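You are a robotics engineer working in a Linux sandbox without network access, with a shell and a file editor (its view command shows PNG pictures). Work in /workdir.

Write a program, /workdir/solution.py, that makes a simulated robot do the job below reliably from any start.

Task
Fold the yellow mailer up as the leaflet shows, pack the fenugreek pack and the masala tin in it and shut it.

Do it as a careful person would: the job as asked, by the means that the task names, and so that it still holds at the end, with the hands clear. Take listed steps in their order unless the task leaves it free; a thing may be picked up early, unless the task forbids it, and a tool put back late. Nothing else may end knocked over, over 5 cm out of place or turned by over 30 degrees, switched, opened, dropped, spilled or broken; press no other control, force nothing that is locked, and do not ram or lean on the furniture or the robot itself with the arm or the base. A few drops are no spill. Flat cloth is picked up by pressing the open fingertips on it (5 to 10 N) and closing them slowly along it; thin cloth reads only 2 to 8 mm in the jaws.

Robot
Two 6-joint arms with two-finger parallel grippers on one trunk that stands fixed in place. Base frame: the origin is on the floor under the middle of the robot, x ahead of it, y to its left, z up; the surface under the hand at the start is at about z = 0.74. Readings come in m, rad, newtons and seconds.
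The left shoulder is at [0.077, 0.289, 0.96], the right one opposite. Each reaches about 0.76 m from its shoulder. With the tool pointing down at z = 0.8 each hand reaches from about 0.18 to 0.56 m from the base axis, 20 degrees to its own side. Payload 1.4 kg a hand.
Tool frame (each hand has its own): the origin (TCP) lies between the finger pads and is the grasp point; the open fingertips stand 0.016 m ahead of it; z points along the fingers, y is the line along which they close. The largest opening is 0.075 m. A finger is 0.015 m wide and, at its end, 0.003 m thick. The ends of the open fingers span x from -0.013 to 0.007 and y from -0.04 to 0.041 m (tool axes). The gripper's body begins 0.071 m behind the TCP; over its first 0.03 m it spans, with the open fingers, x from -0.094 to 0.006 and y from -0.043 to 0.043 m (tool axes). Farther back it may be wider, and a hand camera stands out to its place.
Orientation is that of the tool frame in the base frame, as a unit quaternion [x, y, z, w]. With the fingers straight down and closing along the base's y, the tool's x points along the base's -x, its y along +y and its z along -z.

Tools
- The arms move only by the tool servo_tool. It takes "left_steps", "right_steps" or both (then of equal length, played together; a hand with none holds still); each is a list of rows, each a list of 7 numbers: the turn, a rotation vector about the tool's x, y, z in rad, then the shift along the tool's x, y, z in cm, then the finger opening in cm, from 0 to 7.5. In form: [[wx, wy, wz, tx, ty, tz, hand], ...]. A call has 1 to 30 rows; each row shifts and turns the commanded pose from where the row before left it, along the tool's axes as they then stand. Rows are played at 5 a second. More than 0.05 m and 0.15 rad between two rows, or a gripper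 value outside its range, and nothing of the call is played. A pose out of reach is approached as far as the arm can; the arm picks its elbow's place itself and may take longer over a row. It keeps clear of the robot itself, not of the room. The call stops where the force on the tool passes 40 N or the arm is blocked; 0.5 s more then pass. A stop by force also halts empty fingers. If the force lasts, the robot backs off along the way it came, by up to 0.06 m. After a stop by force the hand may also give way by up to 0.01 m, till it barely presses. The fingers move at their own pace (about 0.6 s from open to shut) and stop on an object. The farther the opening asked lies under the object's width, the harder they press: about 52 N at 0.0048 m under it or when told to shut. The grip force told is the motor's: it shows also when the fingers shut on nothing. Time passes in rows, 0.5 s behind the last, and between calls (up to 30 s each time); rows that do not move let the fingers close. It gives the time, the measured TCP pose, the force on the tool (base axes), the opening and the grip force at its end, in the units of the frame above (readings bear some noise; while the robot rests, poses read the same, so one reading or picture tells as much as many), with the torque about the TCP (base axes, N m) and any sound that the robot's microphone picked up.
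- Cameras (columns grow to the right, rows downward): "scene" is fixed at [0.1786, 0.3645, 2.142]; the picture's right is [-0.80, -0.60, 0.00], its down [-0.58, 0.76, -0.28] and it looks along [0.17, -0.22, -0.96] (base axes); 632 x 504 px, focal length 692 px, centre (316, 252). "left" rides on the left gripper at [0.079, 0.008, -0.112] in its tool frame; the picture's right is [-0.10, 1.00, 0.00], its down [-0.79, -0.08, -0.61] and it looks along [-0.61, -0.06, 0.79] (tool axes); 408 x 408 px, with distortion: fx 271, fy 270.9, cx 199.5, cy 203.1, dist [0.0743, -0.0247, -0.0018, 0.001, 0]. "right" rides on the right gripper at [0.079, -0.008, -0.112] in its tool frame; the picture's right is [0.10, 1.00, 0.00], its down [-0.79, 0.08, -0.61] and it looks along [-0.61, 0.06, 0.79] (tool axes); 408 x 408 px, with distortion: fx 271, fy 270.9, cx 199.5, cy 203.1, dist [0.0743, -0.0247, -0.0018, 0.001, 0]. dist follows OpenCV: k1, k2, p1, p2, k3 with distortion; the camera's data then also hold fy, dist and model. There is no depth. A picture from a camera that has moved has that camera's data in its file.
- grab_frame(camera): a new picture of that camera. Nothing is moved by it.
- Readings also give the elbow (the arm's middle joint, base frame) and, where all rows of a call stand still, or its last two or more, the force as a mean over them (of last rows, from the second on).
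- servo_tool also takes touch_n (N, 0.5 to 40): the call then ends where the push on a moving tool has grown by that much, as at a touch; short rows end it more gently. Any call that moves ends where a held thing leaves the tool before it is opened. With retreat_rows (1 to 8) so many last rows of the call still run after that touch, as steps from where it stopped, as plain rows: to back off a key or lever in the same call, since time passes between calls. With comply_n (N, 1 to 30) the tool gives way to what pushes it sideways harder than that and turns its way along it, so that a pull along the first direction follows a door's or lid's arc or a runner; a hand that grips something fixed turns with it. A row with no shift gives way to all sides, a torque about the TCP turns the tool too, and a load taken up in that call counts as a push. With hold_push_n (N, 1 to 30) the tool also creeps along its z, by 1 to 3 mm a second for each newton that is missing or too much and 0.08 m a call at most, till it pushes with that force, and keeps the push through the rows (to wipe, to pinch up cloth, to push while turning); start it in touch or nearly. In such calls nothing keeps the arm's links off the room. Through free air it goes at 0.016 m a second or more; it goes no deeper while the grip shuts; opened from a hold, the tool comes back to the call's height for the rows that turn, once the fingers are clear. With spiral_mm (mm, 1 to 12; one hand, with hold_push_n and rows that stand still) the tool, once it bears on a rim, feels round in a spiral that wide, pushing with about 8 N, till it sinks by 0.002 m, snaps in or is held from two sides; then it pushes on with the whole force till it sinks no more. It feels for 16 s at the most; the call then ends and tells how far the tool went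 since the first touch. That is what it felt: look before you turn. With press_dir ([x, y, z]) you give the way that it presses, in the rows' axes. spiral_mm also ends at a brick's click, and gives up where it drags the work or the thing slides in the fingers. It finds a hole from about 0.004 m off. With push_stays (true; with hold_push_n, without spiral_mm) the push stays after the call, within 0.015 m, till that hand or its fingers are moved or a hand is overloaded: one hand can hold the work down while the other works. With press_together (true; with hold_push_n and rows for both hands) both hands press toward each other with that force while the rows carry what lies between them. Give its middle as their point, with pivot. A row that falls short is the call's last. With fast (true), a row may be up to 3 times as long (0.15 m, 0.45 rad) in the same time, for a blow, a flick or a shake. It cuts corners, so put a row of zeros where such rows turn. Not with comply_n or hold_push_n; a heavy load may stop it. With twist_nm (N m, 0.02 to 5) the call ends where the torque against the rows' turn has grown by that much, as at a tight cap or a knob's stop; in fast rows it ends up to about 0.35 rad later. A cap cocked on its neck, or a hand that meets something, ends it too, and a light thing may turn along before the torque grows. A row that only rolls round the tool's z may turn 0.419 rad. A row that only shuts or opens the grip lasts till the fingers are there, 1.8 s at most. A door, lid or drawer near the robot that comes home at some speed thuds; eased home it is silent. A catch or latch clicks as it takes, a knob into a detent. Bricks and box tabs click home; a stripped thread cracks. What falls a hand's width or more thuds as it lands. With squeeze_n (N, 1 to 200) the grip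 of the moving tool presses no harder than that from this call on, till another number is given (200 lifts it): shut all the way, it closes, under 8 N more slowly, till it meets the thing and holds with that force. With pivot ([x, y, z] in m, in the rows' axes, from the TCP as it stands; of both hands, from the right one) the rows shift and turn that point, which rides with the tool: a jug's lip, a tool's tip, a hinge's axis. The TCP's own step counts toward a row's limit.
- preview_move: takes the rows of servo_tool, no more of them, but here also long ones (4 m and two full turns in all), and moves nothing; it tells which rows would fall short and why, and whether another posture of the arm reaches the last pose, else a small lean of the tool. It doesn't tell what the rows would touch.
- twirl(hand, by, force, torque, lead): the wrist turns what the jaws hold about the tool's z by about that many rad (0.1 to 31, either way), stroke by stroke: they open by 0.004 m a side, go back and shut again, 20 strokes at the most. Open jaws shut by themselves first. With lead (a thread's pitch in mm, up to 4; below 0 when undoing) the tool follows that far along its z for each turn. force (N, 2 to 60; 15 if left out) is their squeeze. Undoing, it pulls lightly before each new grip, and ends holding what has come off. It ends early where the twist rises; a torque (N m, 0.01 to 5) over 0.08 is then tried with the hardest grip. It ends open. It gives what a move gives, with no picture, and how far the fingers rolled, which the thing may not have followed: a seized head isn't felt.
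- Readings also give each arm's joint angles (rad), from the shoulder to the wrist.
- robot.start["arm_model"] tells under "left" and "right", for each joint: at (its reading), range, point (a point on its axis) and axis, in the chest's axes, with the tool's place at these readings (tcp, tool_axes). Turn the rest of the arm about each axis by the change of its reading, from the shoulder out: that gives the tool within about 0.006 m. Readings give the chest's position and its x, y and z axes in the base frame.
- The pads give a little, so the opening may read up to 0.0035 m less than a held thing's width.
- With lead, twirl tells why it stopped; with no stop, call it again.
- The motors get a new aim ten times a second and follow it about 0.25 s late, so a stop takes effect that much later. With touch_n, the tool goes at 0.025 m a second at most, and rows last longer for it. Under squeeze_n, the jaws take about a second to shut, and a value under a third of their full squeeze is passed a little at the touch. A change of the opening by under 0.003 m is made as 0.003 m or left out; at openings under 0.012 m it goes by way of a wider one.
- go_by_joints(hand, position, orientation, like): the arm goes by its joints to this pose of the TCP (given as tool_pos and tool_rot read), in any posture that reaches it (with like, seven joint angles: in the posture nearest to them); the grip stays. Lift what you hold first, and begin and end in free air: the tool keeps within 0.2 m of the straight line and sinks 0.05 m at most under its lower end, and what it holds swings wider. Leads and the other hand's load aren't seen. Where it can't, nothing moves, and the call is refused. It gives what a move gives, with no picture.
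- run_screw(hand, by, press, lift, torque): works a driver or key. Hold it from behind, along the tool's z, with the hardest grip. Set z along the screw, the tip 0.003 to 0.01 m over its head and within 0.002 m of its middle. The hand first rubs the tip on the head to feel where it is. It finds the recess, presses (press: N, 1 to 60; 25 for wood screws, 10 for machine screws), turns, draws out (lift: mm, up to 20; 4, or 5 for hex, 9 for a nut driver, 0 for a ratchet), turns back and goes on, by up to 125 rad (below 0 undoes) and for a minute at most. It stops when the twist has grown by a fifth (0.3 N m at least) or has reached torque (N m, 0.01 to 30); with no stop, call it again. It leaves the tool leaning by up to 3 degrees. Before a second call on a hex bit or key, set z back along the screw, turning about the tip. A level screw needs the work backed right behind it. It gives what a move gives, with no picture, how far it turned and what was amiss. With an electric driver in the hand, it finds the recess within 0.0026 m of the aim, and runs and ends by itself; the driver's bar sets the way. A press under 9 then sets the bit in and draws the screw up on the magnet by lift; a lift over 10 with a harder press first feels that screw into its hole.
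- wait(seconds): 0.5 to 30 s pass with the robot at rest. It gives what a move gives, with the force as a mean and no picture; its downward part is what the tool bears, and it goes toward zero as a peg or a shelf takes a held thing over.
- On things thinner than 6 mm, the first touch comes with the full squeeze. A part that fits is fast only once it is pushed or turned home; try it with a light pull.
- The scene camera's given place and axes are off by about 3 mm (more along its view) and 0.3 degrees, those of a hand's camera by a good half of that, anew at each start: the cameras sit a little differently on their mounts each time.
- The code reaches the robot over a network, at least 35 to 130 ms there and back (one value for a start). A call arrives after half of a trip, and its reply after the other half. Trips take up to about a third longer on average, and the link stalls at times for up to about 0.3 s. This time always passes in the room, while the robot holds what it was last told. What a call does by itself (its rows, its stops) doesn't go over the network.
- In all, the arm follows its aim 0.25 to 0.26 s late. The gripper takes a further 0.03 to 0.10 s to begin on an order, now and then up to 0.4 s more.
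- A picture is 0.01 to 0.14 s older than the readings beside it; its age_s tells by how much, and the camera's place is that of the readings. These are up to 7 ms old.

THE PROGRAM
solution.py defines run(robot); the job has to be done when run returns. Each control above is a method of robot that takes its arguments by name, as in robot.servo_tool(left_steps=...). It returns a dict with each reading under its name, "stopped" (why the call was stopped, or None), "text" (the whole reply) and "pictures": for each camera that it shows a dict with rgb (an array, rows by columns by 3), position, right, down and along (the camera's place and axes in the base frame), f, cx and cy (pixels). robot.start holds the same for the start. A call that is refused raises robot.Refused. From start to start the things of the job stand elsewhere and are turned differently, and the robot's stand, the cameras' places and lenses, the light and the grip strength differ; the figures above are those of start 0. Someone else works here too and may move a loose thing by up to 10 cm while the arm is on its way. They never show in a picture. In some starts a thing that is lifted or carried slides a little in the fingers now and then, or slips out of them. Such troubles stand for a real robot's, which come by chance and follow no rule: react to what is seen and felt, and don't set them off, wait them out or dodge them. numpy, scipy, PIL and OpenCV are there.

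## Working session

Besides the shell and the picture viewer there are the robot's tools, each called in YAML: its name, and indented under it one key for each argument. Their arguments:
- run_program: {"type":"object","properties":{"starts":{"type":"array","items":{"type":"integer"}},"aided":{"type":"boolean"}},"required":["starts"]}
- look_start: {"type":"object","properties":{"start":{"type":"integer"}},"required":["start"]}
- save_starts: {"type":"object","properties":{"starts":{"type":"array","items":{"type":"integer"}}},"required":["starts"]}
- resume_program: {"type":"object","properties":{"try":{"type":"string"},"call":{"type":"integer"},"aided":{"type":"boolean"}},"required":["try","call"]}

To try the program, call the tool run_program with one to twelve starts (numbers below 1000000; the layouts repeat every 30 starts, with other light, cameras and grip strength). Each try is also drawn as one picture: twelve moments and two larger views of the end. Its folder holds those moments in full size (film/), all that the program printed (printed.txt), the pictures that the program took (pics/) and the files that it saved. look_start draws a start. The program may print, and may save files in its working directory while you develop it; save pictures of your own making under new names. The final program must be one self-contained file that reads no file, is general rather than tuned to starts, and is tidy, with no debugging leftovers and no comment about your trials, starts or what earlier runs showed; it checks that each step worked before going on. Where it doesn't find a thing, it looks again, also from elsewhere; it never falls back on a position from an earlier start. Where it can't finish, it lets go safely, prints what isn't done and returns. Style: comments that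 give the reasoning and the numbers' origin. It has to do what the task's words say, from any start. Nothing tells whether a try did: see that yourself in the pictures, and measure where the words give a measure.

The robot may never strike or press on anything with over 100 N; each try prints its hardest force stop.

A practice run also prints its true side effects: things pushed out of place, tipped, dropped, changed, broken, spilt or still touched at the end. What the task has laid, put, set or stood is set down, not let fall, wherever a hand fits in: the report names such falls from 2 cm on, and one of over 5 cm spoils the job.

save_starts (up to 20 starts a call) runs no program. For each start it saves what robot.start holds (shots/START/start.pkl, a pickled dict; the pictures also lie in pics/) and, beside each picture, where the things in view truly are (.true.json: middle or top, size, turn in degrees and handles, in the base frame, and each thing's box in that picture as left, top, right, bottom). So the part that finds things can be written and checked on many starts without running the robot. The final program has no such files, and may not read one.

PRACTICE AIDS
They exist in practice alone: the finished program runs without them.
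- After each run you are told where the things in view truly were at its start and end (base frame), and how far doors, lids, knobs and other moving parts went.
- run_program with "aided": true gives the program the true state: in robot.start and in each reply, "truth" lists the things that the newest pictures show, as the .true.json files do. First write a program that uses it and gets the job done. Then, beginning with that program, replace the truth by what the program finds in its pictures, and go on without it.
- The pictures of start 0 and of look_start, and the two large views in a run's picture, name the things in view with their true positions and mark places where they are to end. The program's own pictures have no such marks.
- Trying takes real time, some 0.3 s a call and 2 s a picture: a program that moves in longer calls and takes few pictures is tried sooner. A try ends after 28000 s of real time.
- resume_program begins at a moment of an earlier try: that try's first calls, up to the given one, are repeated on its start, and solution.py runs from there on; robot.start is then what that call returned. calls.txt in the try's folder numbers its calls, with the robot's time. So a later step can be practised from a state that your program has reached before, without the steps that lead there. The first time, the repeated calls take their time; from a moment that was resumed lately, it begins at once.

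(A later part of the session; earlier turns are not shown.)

```bash
cd /workdir; sed -n 420,560p src/e_job.py; cat dev/d_aid.py dev/x_main.py dev/z_run.py dev/x.py mk.sh dd.sh v.sh
```

```text
                failed.clear()
            except Trouble as trouble:
                note('TROUBLE', trouble)
                failed.add(what)
                self.back_off()

    def attempt(self, what, act, count):
        act(count)

    def back_off(self):
        """Both hands let go and draw back along their fingers."""
        for hand in sorted(self.hands.values(), key=lambda hand: hand.side in self.holds):
            if np.linalg.norm(self.at(hand)[:2, 3]) < 290:
                pose, opening = self.at(hand), 0 if hand.width < 1 else min(75, hand.width + 20)
                with suppress(Trouble):
                    self.move(hand, [pose] * 2 + [(pose, opening)] * 3 + [pose @ shift(-45 * Z)], hold=0, squeeze_n=200)
        self.holds.clear()
        self.review()

    def tip(self, to):
        """The two halves of the blank balance each other about the back wall's crease, so a light touch lays either
        one down.  With the lid down the front wall is up in the air, where the jaws can get at it."""
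        spots = [(BACK, (u, 108)) for u in (-70, 0, 70)] + [('lid', (u, 160)) for u in (-60, 60)] if to else \
            [('floor', (u, -20)) for u in (-70, 0, 70)]
        self.push([{'floor': to}], spots, None, (BACK, 'lid', 'floor'), -10)

    def front_fold(self, to, tilt):
        """(path, entry) for the front wall, from the floor tipped so far.  The jaws come in steeply from above, and in
        shutting turn the wall about their tips, which presses the floor some of the way down."""
        slope = tilt + self.angle(FRONT)
        steep = max(slope, min(slope + 42, 80))
        floor = np.degrees(np.arcsin(np.clip(sin(tilt) - 51 / 123 * (sin(steep) - sin(slope)), 0, 1)))
        states = [{'floor': tilt}, {'floor': 0, FRONT: 88}, {'floor': 0, FRONT: to}, {'floor': floor, FRONT: steep - floor}]
        *path, entry = [{**self.angles, **state} for state in states]
        return path, entry

    def farthest_fold(self):
        """How far the front wall of the tipped blank can well be folded where it lies now; 0 for not at all."""
        for to, least in ((140, 1.2), (120, 1.2), (100, 0.9)):
            with suppress(Trouble):
                best = choose(self.hands, self.box, self.ground, pinch_ways(FRONT, *self.front_fold(to, self.angle(BACK))))
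                if best and best[0] > least:
                    return to
        return 0

    def lift_front(self):
        """Close to the robot there is no room for the hand, unless the lid is raised so that the blank tips farther."""
        to, tipped = self.farthest_fold(), self.angle('floor') > 8
        if not to and self.angle(BACK) < 38:
            return self.tip(0) if tipped else self.lift_lid(85, FLOOR_SPOTS + WALL_SPOTS)
        if not tipped:
            return self.tip(self.angle(BACK))
        self.raise_front(max(to, 100))

    def raise_front(self, to):
        self.fold(FRONT, *self.front_fold(to, self.angle('floor')), None, 0.5, 8)

    def lift_lid(self, to, holds):
        """The lid's own crease gives elastically under the push, by 16 degrees in the end."""
        self.push([{BACK: (self.angle(BACK) + to) / 2, 'lid': 8}, {BACK: to, 'lid': 16}], LID_SPOTS, pins(holds),
                  (BACK, 'lid'), 0.45 * to, [(0, 0), (0, -20), (0, -40)], SIDEWAYS)

    def crease_back(self):
        self.push([{BACK: 150}], [(BACK, (u, 112)) for u in (-82, 82)], pins(WALL_SPOTS), (BACK, 'lid', 'left back ear', 'right back ear'),
                  60, [(0, 0), (0, -20), (0, -40)], SIDEWAYS, 22)

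    def raise_walls(self):
        angle = self.angle
        self.work_off(('back wall not lifted', lambda: angle(BACK) < 15 and angle(FRONT) < 36, lambda _: self.bite(), 8),
                      ('front wall not lifted', lambda: angle(BACK) >= 15 and angle(FRONT) < 36, lambda _: self.lift_front(), 10))
        self.work_off(('front wall not up', lambda: angle(FRONT) < 74, lambda attempt: self.raise_front(140 - attempt % 3 * 5), 6),
                      ('lid in the way', lambda: angle(FRONT) < 74 and angle(BACK) < 38, lambda _: self.lift_lid(85, WALL_SPOTS), 2))
        self.work_off(('lid not lifted', lambda: angle(BACK) < 64, lambda _: self.lift_lid(136, WALL_SPOTS), 5))
        with suppress(Trouble):
            self.work_off(('back wall not up', lambda: angle(BACK) < 83, lambda _: self.crease_back(), 2))

    def fold_ears(self):
        def fold_in(side, wall):
            name = f'{side} {wall.split()[0]} ear'
            return f'{name} not in', lambda: self.angle(name) < 74, lambda attempt: self.ear(side, wall, 5 * attempt), 4

        self.work_off(*(fold_in(side, wall) for side in SIDES for wall in (FRONT, BACK)))

    def lock_sides(self):
        def lift(side):
            return f'{side} wall not lifted', lambda: self.angle(side + ' outer wall') < 25, lambda _: self.raise_side(side), 3

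        def lock(side):
            return f'{side} wall not locked', lambda: not self.locked(side), lambda _: self.roll(side), 2

        self.work_off(lift(RIGHT), lift(LEFT))
        self.work_off(lock(RIGHT), lock(LEFT))

    def fill(self):
        self.work_off((PACK + ' not packed', lambda: not self.packed(PACK), lambda _: self.pack(PACK, HALF), 3))
        self.work_off((TIN + ' not packed', lambda: not self.packed(TIN), lambda _: self.pack(TIN, HALF + 18), 3))

    def wing(self, side, to):
        s, name, lid = SIGN[side], side + ' wing', self.angle('lid')
        start = self.angle(name)
        changes = [{name: start + (to - start) * part, 'lid': lid + give} for part, give in ((.25, 8), (.5, 3), (.75, -4), (1, -9))]
        self.push(changes, [(name, (s * 139, 184), (s * 134, 184))], grip_ways, (), 60, [(-30 * s, -25), (-50 * s, -20), (-45 * s, -45)])

    def bend_flap(self):
        path = [{**self.angles, **change} for change in ({}, {'flap': 50, 'lid': -12}, {'flap': 100, 'lid': -10})]
        self.fold('flap', path, path[0], grip_ways, 0.55)

    def fold_flaps(self):
        angle = self.angle

        def fold_in(side):
            return f'{side} wing not folded', lambda: angle(side + ' wing') < 80, lambda attempt: self.wing(side, 157 + 3 * attempt), 3

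        self.work_off(fold_in(RIGHT), fold_in(LEFT))
        self.work_off(('flap not bent', lambda: angle('flap') < 35 or angle('lid') > 9, lambda _: self.bend_flap(), 2))

    def shut(self):
        """Jaws astride the ridge squeeze the flap past the right angle and keep it so, till its end is inside the
        front wall.  Springing back against that wall, it holds the lid shut."""
        lid, flap, level = self.angle('lid'), self.angle('flap'), 180 - self.angle(BACK)
        keys = [(lid, flap, -44 * cos(flap) - 8, 12, 44, 8), (lid, max(flap, 90), 0, 8, 44, 0), (lid, max(flap, 112), 20, 2, 45, 0),
                (lid, 139, 37, 0, 46, 0), (45, 139, 37, 0, 46, 0), (70, 136, 36, 0, 44, 0), (76, 104, 30, 0, 20, 0),
                (83, 95, 26, 0, 6, 12), (level, 90, 24, 0, -3, 18)]
        work = astride_ways(keys, self.angles)
        hand, i, _ = self.plan(work)
        way = work.details[i]
        self.travel(hand, self.box @ work.poses[i, 0], way.at(0)[1])
        self.look(hand)
        self.move(hand, [way.at(0)[:2]], step=15)
        self.settle(hand)
        self.insist(hand, way, 0, 3, 12, squeeze_n=30)
        for key in np.arange(3, 8, 0.5):
            with suppress(Slip):
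                self.move(hand, [(*way.at(key + more)[:2], -min(key + more - 3, 1) * 2 * Z) for more in (0.125, 0.25, 0.375, 0.5)], step=10, hold=0, squeeze_n=30)
        end = way.at(8)[0]
        for press in (8, 14, 20):
            self.move(hand, [(end, None, -press * Z)], hold=4)
        self.wait(5)
        self.move(hand, [end, shift(15 * Z) @ end], step=4)
        self.move(hand, [shift(110 * Z) @ end], step=15)
        self.review()
# ---- development stand-in for the sight layer: box pose and angles from the truth
import sys,os,glob,pickle; sys.path.insert(0,'/workdir')
sys.path.insert(0,'/workdir/dev')
import card as _card, vis0 as _vis
np.set_printoptions(precision=1,suppress=True,linewidth=170)
_out=open('out.txt','w'); LOG=[]
def note(*a): print(*[x for x in a if x is not None],file=_out,flush=True)
def _short(n): return ''.join(w[0] for w in n.split()).upper()
def _old(n): return {'flap':'TF','floor':'B'}.get(n,_short(n.replace('wing','lid wing')))
class Spy:
    def __init__(s,robot): s.r=robot; s.start=robot.start; s.Refused=robot.Refused; s.n=0; s.ang={}; s.things={}; s.box=None; s.tilt=None; s.take(robot.start); s.last=robot.start
    def take(s,r):
        for t in r.get('truth',[]):
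            k=t['name'].replace('yellow mailer ','').replace('lid wing','wing').replace('tuck ',''); s.things[k]=t
            if 'now' in t: s.ang[k]=t['now']
            if k=='yellow mailer': s.tilt=t.get('tilt'); s.z=t['centre'][2]*1000; fl=s.ang['floor']=(s.tilt or 0)*((s.tilt or 0)>6); s.box=lying(t['centre'][0]*1000,t['centre'][1]*1000,t['yaw'])@shift((0,-61.5*(1-cos(fl)),0))
    def __getattr__(s,k):
        def call(**kw):
            r=getattr(s.r,k)(**kw); s.n+=1; s.take(r)
            if k=='grab_frame': LOG.append((s.n,kw['camera'],{a:b for a,b in s.last.items() if a!='pictures'},r,dict(s.ang),s.box))
            else:
                s.last=r; extra=[l for l in r['text'].split('\n') if not l.startswith(('t:','left_','right_','left joints','right joints','chest','stops so'))]
                if extra or r['stopped']: note(s.n,'!!',extra)
            return r
        return call
def dryview(st):
    pic=dict(st['pictures']['scene']); v=View(pic,[Hand(h,st) for h in SIDES]); box=lying(*find_blank(v)[1])
    m=cv2.dilate((v.seen<.5).astype(np.uint8),disc(6))>0; ring=v.pixels(moved(box,np.array([(-200,180,0),(200,180,0),(-160,290,0),(160,290,0),(-210,110,0),(210,110,0.)])))
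    pic['rgb']=pic['rgb'].copy(); pic['rgb'][m&(v.yellow<.4)]=np.median(sample(pic['rgb'],ring[None])[0],0)
    v=View(pic,[]); v.yellow=View(st['pictures']['scene'],[]).yellow; return v
class Sight(Rig):
    loud=True; said={}
    def keep(s):
        os.makedirs('st',exist_ok=True); d={k:v for k,v in s.__dict__.items() if k not in('robot','hands','ground')}
        if getattr(s,'dry',0): return
        if s.ground is not None and not os.path.exists('ground.pkl'+str(id(s.ground))): open('ground.pkl'+str(id(s.ground)),'w'); pickle.dump(s.ground.__dict__,open('st/ground.pkl','wb'))
        pickle.dump((d,{h:v.__dict__ for h,v in s.hands.items()},(s.robot.ang,s.robot.things)),open('st/%d.pkl'%s.robot.n,'wb'))
    def load(s,run,call,start='*'):
        d,hs,(a,t)=pickle.load(open(glob.glob('/workdir/runs/%03d_start%s'%(run,start))[0]+'/st/%d.pkl'%call,'rb')); s.__dict__.update(d)
        s.ground=Ground.__new__(Ground); s.ground.__dict__.update(pickle.load(open(glob.glob('/workdir/runs/%03d_start%s'%(run,start))[0]+'/st/ground.pkl','rb')))
        for h in hs: s.hands[h].__dict__.update(hs[h])
        s.clicks=0; s.robot.ang=dict(a); s.robot.things=t; s.robot.n=call; s.robot.box=s.box; s.robot.take(s.robot.start); s.said={}
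    def tell(s,P): z=-P[:3,2]; return '[%.0f %.0f %.0f h%.0f l%.0f,%.0f]'%(*moved(P,TIP),np.degrees(np.arctan2(P[1,0],P[0,0])),np.degrees(np.arcsin(z[0])),np.degrees(np.arcsin(z[1])))
    def news(s):
        r=s.robot; o=[]; d=place_of(inverse(s.box)@r.box)
        if abs(d).max()>1.6: o.append('B(%.0f %.0f %.0f)'%tuple(d))
        if getattr(r,'tilt',None): o.append('tilt%s'%r.tilt)
        ch={k:v for k,v in r.ang.items() if abs(v-s.said.get(k,0))>1.5}; s.said={**s.said,**ch}
        return ' '.join(o+['%s=%.0f'%(_old(k),v) for k,v in ch.items()])
    fine=0; snap=()
    def move(s,hand,stops,*a,**k):
        if s.fine and len(stops)>4 and not getattr(s,'dry',0):
            for i in range(0,len(stops),s.fine):
                s.move(hand,stops[i:i+s.fine],*a,**{**k,'hold':0})
                for c in s.snap: s.robot.grab_frame(camera=hand.side if c=='w' else c)
            return
        try: super().move(hand,stops,*a,**k)
        finally:
            s.keep(); n=s.news()
            if (s.loud and not getattr(s,'dry',0)) or ('=' in n and not getattr(s,'quiet',0)): note(s.robot.n,hand.side[0],'%.0f %.0f %.0f'%tuple(moved(s.at(hand),TIP)),'F %.0f %.0f %.0f'%tuple(hand.force@s.box[:3,:3]),'w%.0f'%hand.width,n)
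    def travel(s,hand,*a,**k): n=s.robot.n; super().travel(hand,*a,**k); s.keep()
    def route(s,hand,end,opening):
        try:
            t=__import__('time').process_time(); w=super().route(hand,end,opening); t=__import__('time').process_time()-t
            if t>2 or len(w)>4: note(' route legs',len(w),'%.1f s'%t)
            return w
        except Trouble:
            th=moved(s.box,cloud(s.angles)); th=th[th[:,2]>TABLE+4]
            for q,w in((hand.goal,hand.opening),(end,opening)):
                P,pt=hand.placed(q); loc=moved(inverse(P),th)
                note(' route',s.tell(inverse(s.box)@P),'room %.0f body %.0f finger %.0f links %.0f trunk %.0f joint %.0f arms %.0f'%(s.room(hand,q[None],cKDTree(th),np.array([w]))[0],body_gap(loc).min(),finger_gap(loc,w).min(),cKDTree(th).query(bones(pt)[6:])[0].min()-40,trunk_gap(P)+15,np.minimum(q-LOW,HIGH-q).min()*300,arms_gap(hand.side,q,s.hands[other(hand.side)].q)))
            raise
    def wait(s,t):
        super().wait(t); s.keep(); n=s.news()
        if '=' in n: note(s.robot.n,'wait',n)
    def view(s,camera):
        pic=s.robot.grab_frame(camera=camera)['pictures'][camera]
        if pic is None: return dryview(s.robot.start) if camera=='scene' else None
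        LOG[-1]+=({h:dict(v.__dict__) for h,v in s.hands.items()},s.box,dict(s.angles))
        return View(pic,s.hands.values(),s.hands.get(camera))
    def survey(s):
        s.view('scene')
        if getattr(s,'dry',0): s.robot.box=s.box; s.robot.ang.update(s.angles)
        n=s.news(); s.box=s.robot.box; s.angles={**dict.fromkeys(NAMES,0),**s.robot.ang}
        for h in s.hands.values(): s.look(h,True)
        s.keep(); note(s.robot.n,'== t=%.0f'%s.robot.last['t'],place_of(s.box),n)
    def truly(s,name):
        t=s.robot.things[name]; return shift(np.array(t['centre'])*1000-9*Z)@turn(Z,t['yaw'])
    def find(s,name,hand=None,near=None):
        v=s.view(hand.side if hand else 'scene'); T=s.truly(name)
        if hand and v is not None:
            sc,p=find_item(v,name); M=shift((p[0],p[1],T[2,3]))@turn(Z,p[2]); d=place_of(inverse(T)@M); note(' item seen %.2f'%sc,d)
            if np.hypot(*d[:2])<30: return M@turn(Z,180*(abs(d[2])>90))
        return T
    def packed(s,name):
        if getattr(s,'dry',0): return name in s.angles
        p=moved(inverse(s.box),s.truly(name)[:3,3]); return abs(p[0])<90 and abs(p[1])<60
    def look(s,hand,far=False):
        v=s.view(hand.side)
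        if v is None: return
        s.box=s.robot.box; first=not hand.seats
        if hand.width>60:
            e=seat_of(v)
            if e is not None: hand.seats.append(e); hand.seat=np.median(hand.seats,axis=0); v=View(v.picture,s.hands.values(),hand)
        f=Fit([v],place_of(s.box),s.robot.ang).trust([.5,.5,.4]+[.5]*len(NAMES))
        try: f.refine((40,30)*first+(24,16,10,6,4,3,2,2))
        except Trouble: note('look: nothing'); return
        e=f.error(0); C=np.linalg.inv(f.sureness)[e,e]
        if f.met.mean()>.4: hand.learn(f.x[e],C); s.keep()
        if first or f.met.mean()<.5 or abs(f.x[e][3:]).max()>6: note(s.robot.n,'look',hand.side[0],f.x[e],'%.2f of %d'%(f.met.mean(),len(f.met)),hand.seat if first else None)
    def play(s,hand,rows,*a,**k):
        super().play(hand,rows,*a,**k)
        if getattr(s,'hist',None) is not None: s.hist.append(((hand.goal-hand.q)@levers(hand.side,hand.q,TIP)@s.box[:3,:3]*1000).round().astype(int).tolist())
    def settle(s,hand,*a,**k):
        s.hist=[((hand.goal-hand.q)@levers(hand.side,hand.q,TIP)@s.box[:3,:3]*1000).round().astype(int).tolist()]; super().settle(hand,*a,**k)
        if len(s.hist)>2: note(s.robot.n,'settle',str(s.hist).replace(' ',''))
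        s.hist=None
def which(g):
    from util import load
    p=[t for t in g.robot.start['truth'] if t['name']=='yellow mailer'][0]['centre'] if g.robot.start['truth'] else None
    return int(sys.argv[1]) if p is None else min(range(30),key=lambda s:min([np.linalg.norm(np.subtract(t['centre'],p)) for t in __import__('json').load(open(glob.glob('/workdir/shots/%d/pics/*scene.true.json'%s)[0]))['things'] if t['name']=='yellow mailer']+[9]))
DRY={'back wall not lifted':{BACK:26},'front wall not lifted':{},'front wall not up':{},'lid not lifted':{},'lid in the way':{},
 'back wall not up':{BACK:88,'lid':2,'left back ear':-13,'right back ear':-13},'left front ear not in':{'left front ear':78,FRONT:70},'right front ear not in':{'right front ear':78},
 'left back ear not in':{'left back ear':82,BACK:76},'right back ear not in':{'right back ear':84,BACK:75},
 'right wall not lifted':{'right outer wall':50,FRONT:83},'left wall not lifted':{'left outer wall':50},
 'right wall not locked':{'right outer wall':90,'right wall top':90,'right inner wall':90,'right front ear':90,'right back ear':90},
 'left wall not locked':{BACK:89,FRONT:89,'left outer wall':90,'left wall top':90,'left inner wall':90,'left front ear':90,'left back ear':90},
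 PACK+' not packed':{PACK:1},TIN+' not packed':{TIN:1},'flap not bent':{'flap':48,'lid':1},'left wing not folded':{'left wing':88},'right wing not folded':{'right wing':88},'flap not folded':{'flap':104,'lid':27}}
def attempt(g,what,act,i):
    g.loud=g.verbose or 'locked' in what or 'flap not folded' in what
    act(i)
    if getattr(g,'dry',0): g.angles.update(DRY[what]); g.robot.ang.update(g.angles)
def wrap(name,f):
    old=getattr(Job,name)
    def new(g,*a):
        note('--',name,a[0] if a else 0); old(g,*a)
        if getattr(g,'dry',0): g.angles.update(f(*a)); g.angles['floor']=g.angle(BACK)*(g.angle('floor')>0)*(name=='tip' or g.angle(BACK)<35); g.robot.ang.update(g.angles)
    setattr(Job,name,new)
wrap('tip',lambda to:{'floor':to}); wrap('raise_front',lambda to:{'floor':26,FRONT:.66*to-11}); wrap('lift_lid',lambda to,h:{'floor':0,BACK:.66*to-14})
Job.attempt=attempt; Job.verbose=False
def closing(g):
    try: g.fold_flaps()
    except Trouble as e: note('TROUBLE',e)
    if g.angle('flap')>40: note('-- shut 0'); g.loud=True; g.shut()
def main(g):
    g.loud=False
    if g.robot.start['t']>100: return resumed(g)
    g.get_bearings()
    if getattr(g,'dry',0): g.box=lying(*find_blank(View(g.robot.start['pictures']['scene'],[Hand(h,g.robot.start) for h in SIDES]))[1])
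    g.raise_walls()
    if os.environ.get('W'): return
    g.fold_ears(); g.lock_sides(); g.fill(); closing(g)
def run(robot):
    g=Job(Spy(robot))
    try: main(g)
    except Trouble as e: note('TROUBLE',e); g.keep()
    finally: pickle.dump((robot.start,LOG),open('log.pkl','wb'))
exec(open('/workdir/dev/x_main.py').read())
def resumed(g):
    g.load(81,655,0); g.verbose=True; closing(g)
cd /workdir; cat src/a_*.py src/b_*.py src/c_*.py src/d_*.py dev/d_aid.py src/e_*.py dev/z_run.py dev/x.py > solution.py; python3 dev/dry.py "$@" 2>&1 | grep -v '^ *[~^]' | tail -n ${N:-14}
cd /workdir; cat src/a_*.py src/b_*.py src/c_*.py src/d_*.py dev/d_aid.py src/e_*.py dev/z_run.py dev/x.py > solution.py
export OMP_NUM_THREADS=1 OPENBLAS_NUM_THREADS=1
echo "$@" | tr ' ' '\n' | xargs -P2 -I{} sh -c 'python3 dev/dry.py {} > /tmp/dry_{}.txt 2>&1'
for s in "$@"; do echo "#$s $(python3 dev/brief.py /tmp/dry_$s.txt)"; done
# v.sh run pattern starts... : condensed logs
r=$1; shift; for s in "$@"; do echo "#### $s"; grep -vE "settle|look|^plan|item seen" runs/${r}_start$s/out.txt | sed -E "s/\(the readings are.*//; s/; the commanded pose.*//; s/stopped in row [0-9]+ \((left|right) hand\): //; s/the force on the tool passed its limit at/LIMIT/" | grep -vE "${G:-^zzz}" | cut -c1-${W:-130} | head -${H:-60}; done
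```

```bash
cd /workdir; cat src/d_sight.py
```

```text
# ---------------------------------------------------------------- pictures
def project(picture, local):
    """Pixels of points given in the camera's axes."""
    x, y = np.moveaxis(local[..., :2] / np.maximum(local[..., 2:], 1e-3), -1, 0)
    if picture.get('dist') is not None:
        k1, k2, p1, p2, k3 = picture['dist']
        r2 = np.minimum(x * x + y * y, 1.6)
        gain = 1 + k1 * r2 + k2 * r2 ** 2 + k3 * r2 ** 3
        x, y = x * gain + 2 * p1 * x * y + p2 * (r2 + 2 * x * x), y * gain + p1 * (r2 + 2 * y * y) + 2 * p2 * x * y
    return np.stack([picture['f'] * x + picture['cx'], picture.get('fy', picture['f']) * y + picture['cy']], -1)


def sample(image, pixels):
    pixels = np.asarray(pixels, np.float32).reshape(-1, pixels.shape[-2], 2)
    return cv2.remap(image, pixels, None, cv2.INTER_LINEAR)


def disc(radius):
    return cv2.getStructuringElement(cv2.MORPH_ELLIPSE, (2 * radius + 1,) * 2)


def camera_pose(picture):
    axes = Rotation.from_matrix(np.array([picture[key] for key in ('right', 'down', 'along')]).T).as_matrix()
    return frame(axes, np.array(picture['position']) * 1000)


def hand_parts(opening):
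    """Convex pieces of the hand, each as its corners."""
    sections = finger_points(opening).reshape(2, len(FINGER), 4, 3)
    return [finger[i:i + 2].reshape(-1, 3) for finger in sections for i in range(len(FINGER) - 1)] \
        + list(CORNERS.reshape(len(BLOCKS), 8, 3))


class View:
    """A picture with its camera's pose; seen is 1 where neither arm is in the way."""

    def __init__(self, picture, hands, rider=None):
        self.picture, self.pose, self.rider = picture, camera_pose(picture), rider
        if rider:
            self.pose = rider.pose() @ shift(rider.seat) @ inverse(rider.read_pose) @ self.pose
        self.colour = cv2.GaussianBlur(picture['rgb'].astype(np.float32), (0, 0), 0.6)
        red, green, blue = np.moveaxis(self.colour, -1, 0)
        self.yellow = np.clip((np.minimum(red, green * 1.25) - blue) / (np.maximum(red, green) * 0.6 + 90), 0, 1)
        hidden = np.zeros(red.shape, np.uint8)
        for hand in hands:
            parts = [moved(hand.pose(), part) for part in [hand.load] + hand_parts(hand.width)]
            if hand is rider:
                parts = parts[:-len(BLOCKS) + 1]
                hidden[300:] = 1
            else:
                joints = hand.placed(hand.q)[1]
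                ball = unit(lattice(-np.ones(3), np.ones(3), 0.7)) * 55
                parts += [np.vstack([a + ball, b + ball]) for a, b in zip(joints, joints[1:])]
            for part in parts:
                local = moved(inverse(self.pose), part)
                local = local[local[:, 2] > 15]
                if len(local):
                    cv2.fillConvexPoly(hidden, cv2.convexHull(project(picture, local).round().astype(np.int32)), 1)
        self.seen = 1 - cv2.dilate(hidden, disc(7 if rider else 4)).astype(np.float32)
        self.card = ((self.yellow - 0.33) * 8).clip(-1, 1) * self.seen
        self.layers = np.dstack([self.yellow, np.log(red + green + 30), self.seen])
        self.pivot = (rider.pose() if rider else self.pose)[:3, 3]
        self.doubt = rider.spread() if rider else np.eye(6) / 1e6

    def pixels(self, points):
        return project(self.picture, moved(inverse(self.pose), points))


def fingertip(view, near):
    """Pixel of the dark point that juts up into a light patch of the picture, or None."""
    (x, y), zoom = near.round().astype(int), 4
    patch = cv2.resize(view.picture['rgb'][y - 16:y + 24, x - 16:x + 16, :2].mean(-1).astype(np.float32), None,
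                       fx=zoom, fy=zoom, interpolation=cv2.INTER_CUBIC)
    dark, light = np.percentile(patch, 3), np.median(patch[:20])
    mask = cv2.morphologyEx((patch < (dark + light) / 2).astype(np.uint8), cv2.MORPH_OPEN, np.ones((7, 7), np.uint8))
    labels = cv2.connectedComponents(mask)[1]
    rows, columns = np.nonzero(labels == np.bincount(labels[-1], minlength=2)[1:].argmax() + 1)
    if light - dark < 50 or not len(rows) or rows.min() < 2:
        return None
    return np.array([x - 16.5 + (columns[rows < rows.min() + 4 * zoom].mean() + 0.5) / zoom, y - 16.5 + rows.min() / zoom])


def seat_of(view):
    """How far a hand's camera sits from its given place (tool axes), by where it sees the open fingertips; or None."""
    hand = view.rider
    mount = inverse(hand.read_pose) @ camera_pose(view.picture)
    tips = np.array([(6.5, s * (hand.width / 2 + 1.5), 15.3) for s in (-1, 1)])

    def pixels(seat):
        return project(view.picture, moved(inverse(mount), tips - seat))

    found = [fingertip(view, near) for near in pixels(np.zeros(3))]
    if any(one is None for one in found):
        return None
    fit = least_squares(lambda seat: (pixels(seat) - found).ravel(), np.zeros(3))
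    return fit.x if abs(fit.fun).max() < 1.2 and abs(fit.x).max() < 7 else None


# ---------------------------------------------------------------- the table
CELL, FIRST_CELL = 4, np.array([100, -700])
CELLS = np.stack(np.meshgrid(np.arange(100, 900, CELL), np.arange(-700, 800, CELL), indexing='ij'), -1)


def from_above(view, image, height=0):
    return sample(image, view.pixels(flat(CELLS) + (TABLE + height) * Z))


def cell_of(points):
    index = np.round((points[..., :2] - FIRST_CELL) / CELL).astype(int)
    return tuple(np.moveaxis(np.clip(index, 0, np.array(CELLS.shape[:2]) - 1), -1, 0))


def footprint(outlines, place, shape=CELLS.shape[:2], first=FIRST_CELL):
    mask = np.zeros(shape, np.uint8)
    for outline in outlines:
        corners = (moved(lying(*place), flat(outline))[:, 1::-1] - first[::-1]) / CELL
        cv2.fillConvexPoly(mask, np.round(corners * 16).astype(np.int32), 1, shift=4)
    return mask


def best_match(image, outlines, holes, yaws):
    """(score, place) of the shape that is most like 1 in an image from above, with -1 in its holes and around it."""
    half, best = int(np.linalg.norm(np.vstack(outlines), axis=1).max() / CELL) + 5, (-1, None)
    image = np.pad(image, half)
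    for yaw in yaws:
        whole, hole = (footprint(shapes, (0, 0, yaw), (2 * half + 1,) * 2, np.full(2, -half * CELL)).astype(np.float32)
                       for shapes in (outlines, holes))
        inner = whole - hole
        around = cv2.dilate(whole, disc(3)) - inner
        pattern = (inner / inner.sum() - around / around.sum()) / 2
        _, score, _, (j, i) = cv2.minMaxLoc(cv2.matchTemplate(image, pattern, cv2.TM_CCORR))
        best = max(best, (score, (*CELLS[i, j], yaw)))
    return best[0], np.array(best[1], float)


def find_blank(view):
    return best_match(from_above(view, view.card), list(OUTLINE.values()), [], range(-180, 180, 4))


def rectangle(length, width):
    return np.array([(-1, -1), (1, -1), (1, 1), (-1, 1)]) * (length, width) / 2


PACK, TIN = 'fenugreek pack', 'masala tin'
# Length, width and height; the white label's length and width; weights of log red, green and blue that pick out the colour.
ITEMS = {PACK: ((110, 54, 18), (92, 37), [(-1, 1, 0), (0, 2, -2)]), TIN: ((85, 52, 18), (68, 34), [(1, -2, 1), (1, 0, -1)])}
BOARD = 9


def hue(view, name):
    """1 where a picture has an item's colour, -1 where it has not."""
    shade = np.log(view.colour + 10)
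    light = (view.colour.min(-1) > 70) & (view.yellow < 0.2)
    grey = np.median(shade[light], axis=0) if light.any() else 0
    return (((shade - grey) @ np.float32(ITEMS[name][2]).T).min(-1) * 6 - 1).clip(-1, 1)


def find_item(view, name, foot=BOARD):
    size, label, _ = ITEMS[name]
    image = from_above(view, hue(view, name) * view.seen, foot + size[2])
    return best_match(image, [rectangle(*size[:2])], [rectangle(*label)], range(-90, 90, 6))


class Ground:
    """Where the table ends in front, where it is free, and how high the things on it may stand."""

    def __init__(self, view, box, items):
        blank = cv2.dilate(footprint(OUTLINE.values(), place_of(box)), disc(3))
        known = from_above(view, view.seen) > 0.99
        colour = cv2.GaussianBlur(np.log(from_above(view, view.colour) + 10), (0, 0), 1)
        tint = colour - np.median(colour[known & (cv2.dilate(blank, disc(6)) > blank)], axis=0)
        # The bare table changes only slowly in brightness, under soft shadows, and hardly at all in tint.
        busy = (np.hypot(*np.gradient(colour.mean(-1))) > 0.04) | (np.ptp(tint, axis=-1) > 0.25)
        plain = cv2.morphologyEx((known & ~busy) | blank, cv2.MORPH_OPEN, disc(3))
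        labels = cv2.connectedComponents(plain, connectivity=4)[1]
        free = labels == labels[cell_of(box[:3, 3])]
        bright = free & (tint.mean(-1) > -0.4)
        first = bright.argmax(0)
        columns = np.flatnonzero(bright.any(0) & known[np.maximum(first - 5, 0), range(len(first))])
        self.edge = min(np.percentile(np.r_[CELLS[first[columns], 0, 0], box[0, 3]], 30) - 8, box[0, 3] - 90)
        front = CELLS[..., 0] < self.edge + 25
        margin = cv2.distanceTransform((free | front).astype(np.uint8), cv2.DIST_L2, 3) * CELL
        things = cv2.morphologyEx((known & busy & ~free & ~front).astype(np.uint8), cv2.MORPH_CLOSE, disc(5))
        # The board with what lies on it stands 27 mm high, cloths and the leaflet's lower part up to 120 mm.
        low = np.min([np.linalg.norm(CELLS - place[:2], axis=-1) for place in items], 0) < 135
        self.roof = np.where(margin > 3, -99, np.where(low, 42, 999))
        self.height = cv2.dilate(cv2.morphologyEx(things, cv2.MORPH_OPEN, disc(3)) * np.where(low, 28, 120).astype(np.uint8), disc(2))

    def above(self, points):
        """How far points lie above the things on the table."""
        height = self.height[cell_of(points)]
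        return np.where(height > 0, points[..., 2] - TABLE - height, 99)

    def bears(self, box, angles):
        """Whether the box can lie there: its floor on the table and all of it clear of other things."""
        points = moved(box, cloud(angles)[::3])
        corners = moved(box, flat(OUTLINE['floor']))
        return (corners[..., 0].min(-1) > self.edge - 10) & (points[..., 2] - TABLE > self.roof[cell_of(points)]).all(-1)


# ---------------------------------------------------------------- fitting the box to pictures
SLOTS = [anticlockwise([(s * 94, t * 18), (s * 100, t * 18), (s * 100, t * 45), (s * 94, t * 45)])[::-1]
         for s in (1, -1) for t in (1, -1)]


def lineage(name):
    return [name] + lineage(PANELS[name][0]) if name else []


def edge_table():
    """Points on the panels' outlines, their outward normals, their panels and the panel joined there (-1: cut edge)."""
    rows = []
    for name, outline in [*OUTLINE.items(), *(('floor', slot) for slot in SLOTS)]:
        for point, normal in zip(*rim(outline, 5)):
            u, v = abs(point[0]), point[1]
            # The thumb notch and the locking tabs are not in the outlines.
            if (u < 12 and v < -120) or (u > 234 and 16 < abs(v) < 47):
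                continue
            joined = [INDEX[to] for to in NAMES if to != name and outside(to, point + normal) < 0]
            rows.append((point, normal, INDEX[name], (joined + [-1])[0] if outline is OUTLINE[name] else -1))
    return [np.array(column) for column in zip(*rows)]


EDGE_POINT, EDGE_NORMAL, EDGE_PANEL, EDGE_JOINED = edge_table()
RIDES_ON = np.array([[to in lineage(name) for to in NAMES] for name in NAMES])
CREASE_POINT, _, CREASE_AXIS = map(np.array, zip(*[crease(name) for name in NAMES]))


PANEL_CORNERS = np.array([flat(OUTLINE[name][np.minimum(range(8), len(OUTLINE[name]) - 1)]) for name in NAMES])


def first_hit(panels, eye, rays):
    """For each ray, the panel that it meets first (-1: none) and how far away."""
    far = np.full((len(NAMES) + 1, len(rays)), 1e6, np.float32)
    for i, name in enumerate(NAMES):
        start, way = moved(inverse(panels[i]), eye), rays @ panels[i, :3, :3]
        run = (HALF * np.sign(start[2]) - start[2]) / (way[:, 2] + 1e-9)
        far[i + 1] = np.where((run > 0) & (outside(name, start + way * run[:, None]) < 0), run, 2e6)
    return far.argmin(0) - 1, far.min(0)


class Fit:
    """The box's place, its creases' angles and the errors of the cameras' poses, fitted to the card's edges.
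    x holds them in this order, the errors as a turn (degrees) about each view's pivot and a shift (mm)."""

    def __init__(self, views, place, angles):
        self.views = views
        self.prior = np.r_[place, [angles.get(name, 0) for name in NAMES], np.zeros(6 * len(views))]
        self.x = self.prior.copy()

    def error(self, k):
        return slice(3 + len(NAMES) + 6 * k, 9 + len(NAMES) + 6 * k)

    def angles(self):
        return dict(zip(NAMES, self.x[3:]))

    def panels(self):
        return lying(*self.x[:3]) @ folded(self.angles())

    def camera(self, k):
        view, error = self.views[k], self.x[self.error(k)]
        return shift(view.pivot + error[3:]) @ frame(from_rotvec(np.radians(error[:3]))) @ shift(-view.pivot) @ view.pose

    def edges(self, k, panels):
        """The edges that a view should show: their panels, their points on the face turned to the camera, the way
        out across them, and whether more card lies beyond."""
        view, camera = self.views[k], self.camera(k)
        eye, normals = camera[:3, 3], panels[:, :3, 2]
        face = np.sign(((eye - panels[:, :3, 3]) * normals).sum(1))
        spots = EDGE_POINT + np.outer(face[EDGE_PANEL], HALF * Z)
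        rays = unit(carried(panels, EDGE_PANEL, spots) - eye)
        local = rays @ camera[:3, :3]
        some = np.flatnonzero((local[:, 2] > 0.55) & (abs((rays * normals[EDGE_PANEL]).sum(1)) > 0.05)
                              & (sample(view.seen, project(view.picture, local)[None])[0] > 0.9))
        rays, own, joined = rays[some], EDGE_PANEL[some], EDGE_JOINED[some]
        outward = (panels[own, :3, :3] @ EDGE_NORMAL[some, :, None])[..., 0]
        across = unit(np.cross(np.cross(normals[own], outward), rays))
        across *= np.sign((across * outward).sum(1, keepdims=True))
        steps = np.array([-0.6, 1.2, 3])[:, None, None] / view.picture['f']
        inner, near, beyond = first_hit(panels, eye, (rays + across * steps).reshape(-1, 3))[0].reshape(3, -1)
        # Between panels that lie nearly parallel there is no step in the shading.
        alike = (beyond >= 0) & (abs((normals[own] * normals[beyond]).sum(1)) > cos(22))
        good = (inner == own) & ((near == beyond) | (near < 0)) & ~alike & ~((joined == beyond) & (joined > own))
        return own[good], spots[some][good], across[good], beyond[good] >= 0

    def measure(self, k, panels, edges, reach):
        """Where the picture has these edges (pixels outward), how clear they are there (0 to 1), and how many pixels
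        a millimetre in each direction makes."""
        view, back, (own, spots, across, inside) = self.views[k], inverse(self.camera(k)), edges
        points = carried(panels, own, spots)
        pixels, *nudged = project(view.picture, moved(back, points + np.vstack([np.zeros(3), np.eye(3)])[:, None]))
        rates = np.stack([one - pixels for one in nudged], 1)
        normal = unit((rates * across[..., None]).sum(1))
        steps = np.arange(-reach - 1.5, reach + 1.6, 0.5)
        yellow, shade, seen = np.moveaxis(sample(view.layers, pixels[:, None] + normal[:, None] * steps[:, None]), -1, 0)
        step = np.where(inside[:, None], abs(shade[:, :-4] - shade[:, 4:]) / 0.12 * (np.maximum(yellow[:, :-4], yellow[:, 4:]) > 0.3),
                        (yellow[:, :-4] - yellow[:, 4:]) / 0.2 * (yellow[:, 4:] < 0.45))
        step *= (seen[:, :-4] > 0.9) & (seen[:, 4:] > 0.9)
        before, here, after, steps = step[:, :-2], step[:, 1:-1], step[:, 2:], steps[3:-3]
        peaks = np.where((here >= before) & (here >= after), np.minimum(here, 1.5 + 0.1 * here), 0)
        rows, best = np.arange(len(own)), (peaks * np.exp(-0.5 * (steps / reach) ** 2)).argmax(1)
        a, b, c = before[rows, best], here[rows, best], after[rows, best]
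        found = steps[best] + 0.5 * np.clip(0.5 * (a - c) / np.minimum(a - 2 * b + c, -1e-6), -1, 1)
        return found, np.clip(peaks[rows, best] * 1.6 - 0.6, 0, 1), (rates * normal[:, None]).sum(-1), points

    def slopes(self, k, panels, own, rate, points):
        """How many pixels outward each edge point moves for each entry of x."""
        slopes, moment = np.zeros((len(own), len(self.x))), np.cross(points, rate)
        hinges, axes = carried(panels, np.arange(len(NAMES)), CREASE_POINT), (panels[:, :3, :3] @ CREASE_AXIS[..., None])[..., 0]
        slopes[:, :2] = rate[:, :2]
        slopes[:, 2] = np.radians(np.cross(points - lying(*self.x[:3])[:3, 3], rate)[:, 2])
        slopes[:, 3:3 + len(NAMES)] = np.radians(moment @ axes.T - rate @ np.cross(axes, hinges).T) * RIDES_ON[own]
        slopes[:, self.error(k)] = -np.c_[np.radians(np.cross(points - self.views[k].pivot, rate)), rate]
        return slopes

    def silhouette(self, k, panels):
        view = self.views[k]
        mask = np.zeros(view.card.shape, np.uint8)
        for corners in project(view.picture, moved(inverse(self.camera(k)) @ panels, PANEL_CORNERS)):
            cv2.fillConvexPoly(mask, np.round(corners.clip(-2000, 2000) * 16).astype(np.int32), 1, shift=4)
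        return mask

    def slide(self, far, turns):
        """Move the box to where its silhouette covers the most card in the first view; the nearer place wins a tie."""
        view, shape, best = self.views[0], folded(self.angles()), (-np.inf, None)
        middle, *nudged = view.pixels(lying(*self.x[:3])[:3, 3] + np.array([0 * X, X, Y]) + 30 * Z)
        rates = np.array(nudged) - middle
        pad = int(far * np.linalg.norm(rates, axis=1).max())
        card = np.pad(view.card, pad)
        ways = (np.stack(np.meshgrid(*[np.arange(-pad, pad + 1)] * 2), -1)) @ np.linalg.inv(rates)
        for by in turns:
            mask = self.silhouette(0, lying(*self.x[:3] + by * Z) @ shape)
            x, y, w, h = cv2.boundingRect(mask)
            if w and h:
                scores = cv2.matchTemplate(card[y:y + h + 2 * pad, x:x + w + 2 * pad], np.float32(mask[y:y + h, x:x + w]), cv2.TM_CCORR)
                scores -= 2 * np.linalg.norm(ways, axis=-1) + 4 * abs(by)
                best = max(best, (scores.max(), (*ways.reshape(-1, 2)[scores.argmax()], by)))
        if best[1]:
            self.x[:3] = self.prior[:3] = self.x[:3] + best[1]

    def support(self, k, panels):
        """Edge points that a view shows where they should be, less those that it does not."""
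        edges = self.edges(k, panels)
        if not len(edges[0]):
            return 0
        found, clear = self.measure(k, panels, edges, 3)[:2]
        return (2 * clear * np.exp(-0.5 * (found / 2) ** 2) - 0.8).sum()

    def scan(self, options, closely):
        """Take the best of some changes to the creases: by the card that the silhouettes cover, 20 pixels counting as
        much as an edge point, and if closely, among the likely ones by their edges too."""
        states = [self.angles()] + [{**self.angles(), **option} for option in options]
        shapes = [lying(*self.x[:3]) @ folded(state) for state in states]
        scores = np.array([sum(cv2.sumElems(view.card * self.silhouette(k, panels))[0] for k, view in enumerate(self.views))
                           for panels in shapes]) / 20
        scores[0] += 1
        likely = [i for i in np.argsort(-scores)[:16] if scores[i] > scores.max() - 40]
        if closely:
            scores[likely] += [sum(self.support(k, shapes[i]) for k in range(len(self.views))) for i in likely]
        creases = slice(3, 3 + len(NAMES))
        self.x[creases] = self.prior[creases] = list(states[max(likely, key=lambda i: scores[i])].values())

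    def mismatch(self, k):
        """The share of the silhouette in a view that shows no card, and the card right around it, as such a share."""
        card, mask = self.views[k].card, self.silhouette(k, self.panels())
        inside, around = cv2.erode(mask, disc(2)), cv2.dilate(mask, disc(12)) - cv2.dilate(mask, disc(2))
        return np.array([(card[inside > 0] < -0.5).sum(), (card[around > 0] > 0.5).sum()]) / (np.count_nonzero(card * inside) + 300)

    def trust(self, spreads):
        """How far (mm, degrees) the place and the angles may lie from their priors."""
        self.weight = np.linalg.inv(block_diag(np.diag(np.square(spreads) + 1e-6), *(view.doubt for view in self.views)))
        return self

    def refine(self, reaches):
        """Draw the model's edges onto the pictures', searching less far each time."""
        for turn_, reach in enumerate(reaches):
            panels = self.panels()
            if turn_ % 2 == 0:
                shown = [self.edges(k, panels) for k in range(len(self.views))]
            rows = []
            for k, edges in enumerate(shown):
                if len(edges[0]):
                    found, clear, rate, points = self.measure(k, panels, edges, reach)
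                    # The card's outline is known to about half a millimetre, a picture's edge to a third of a pixel.
                    noise = np.hypot(max(0.35, reach / 6), np.linalg.norm(rate, axis=1) * 0.5) * np.where(edges[3], 1.5, 1)
                    rows.append((self.slopes(k, panels, edges[0], rate, points), found, clear, noise, np.full(len(found), k), edges[0]))
            if not rows:
                raise Trouble('the box is out of sight')
            slopes, found, clear, noise, self.view_of, self.panel_of = map(np.concatenate, zip(*rows))
            change = np.zeros(len(self.x))
            for slack in (4, 2, 1.5, 1.5):
                # Neighbouring points share their errors, so that some six of them count as one.
                trust = clear / (1 + ((found - slopes @ change) / noise / slack) ** 2) / noise ** 2 / 6
                self.sureness = slopes.T @ (slopes * trust[:, None]) + self.weight
                change = np.linalg.solve(self.sureness, slopes.T @ (trust * found) + self.weight @ (self.prior - self.x))
            self.x = self.x + change
            self.miss = found - slopes @ change
            self.met = clear * (abs(self.miss) < 1 + 1.5 * noise)
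        return self
```

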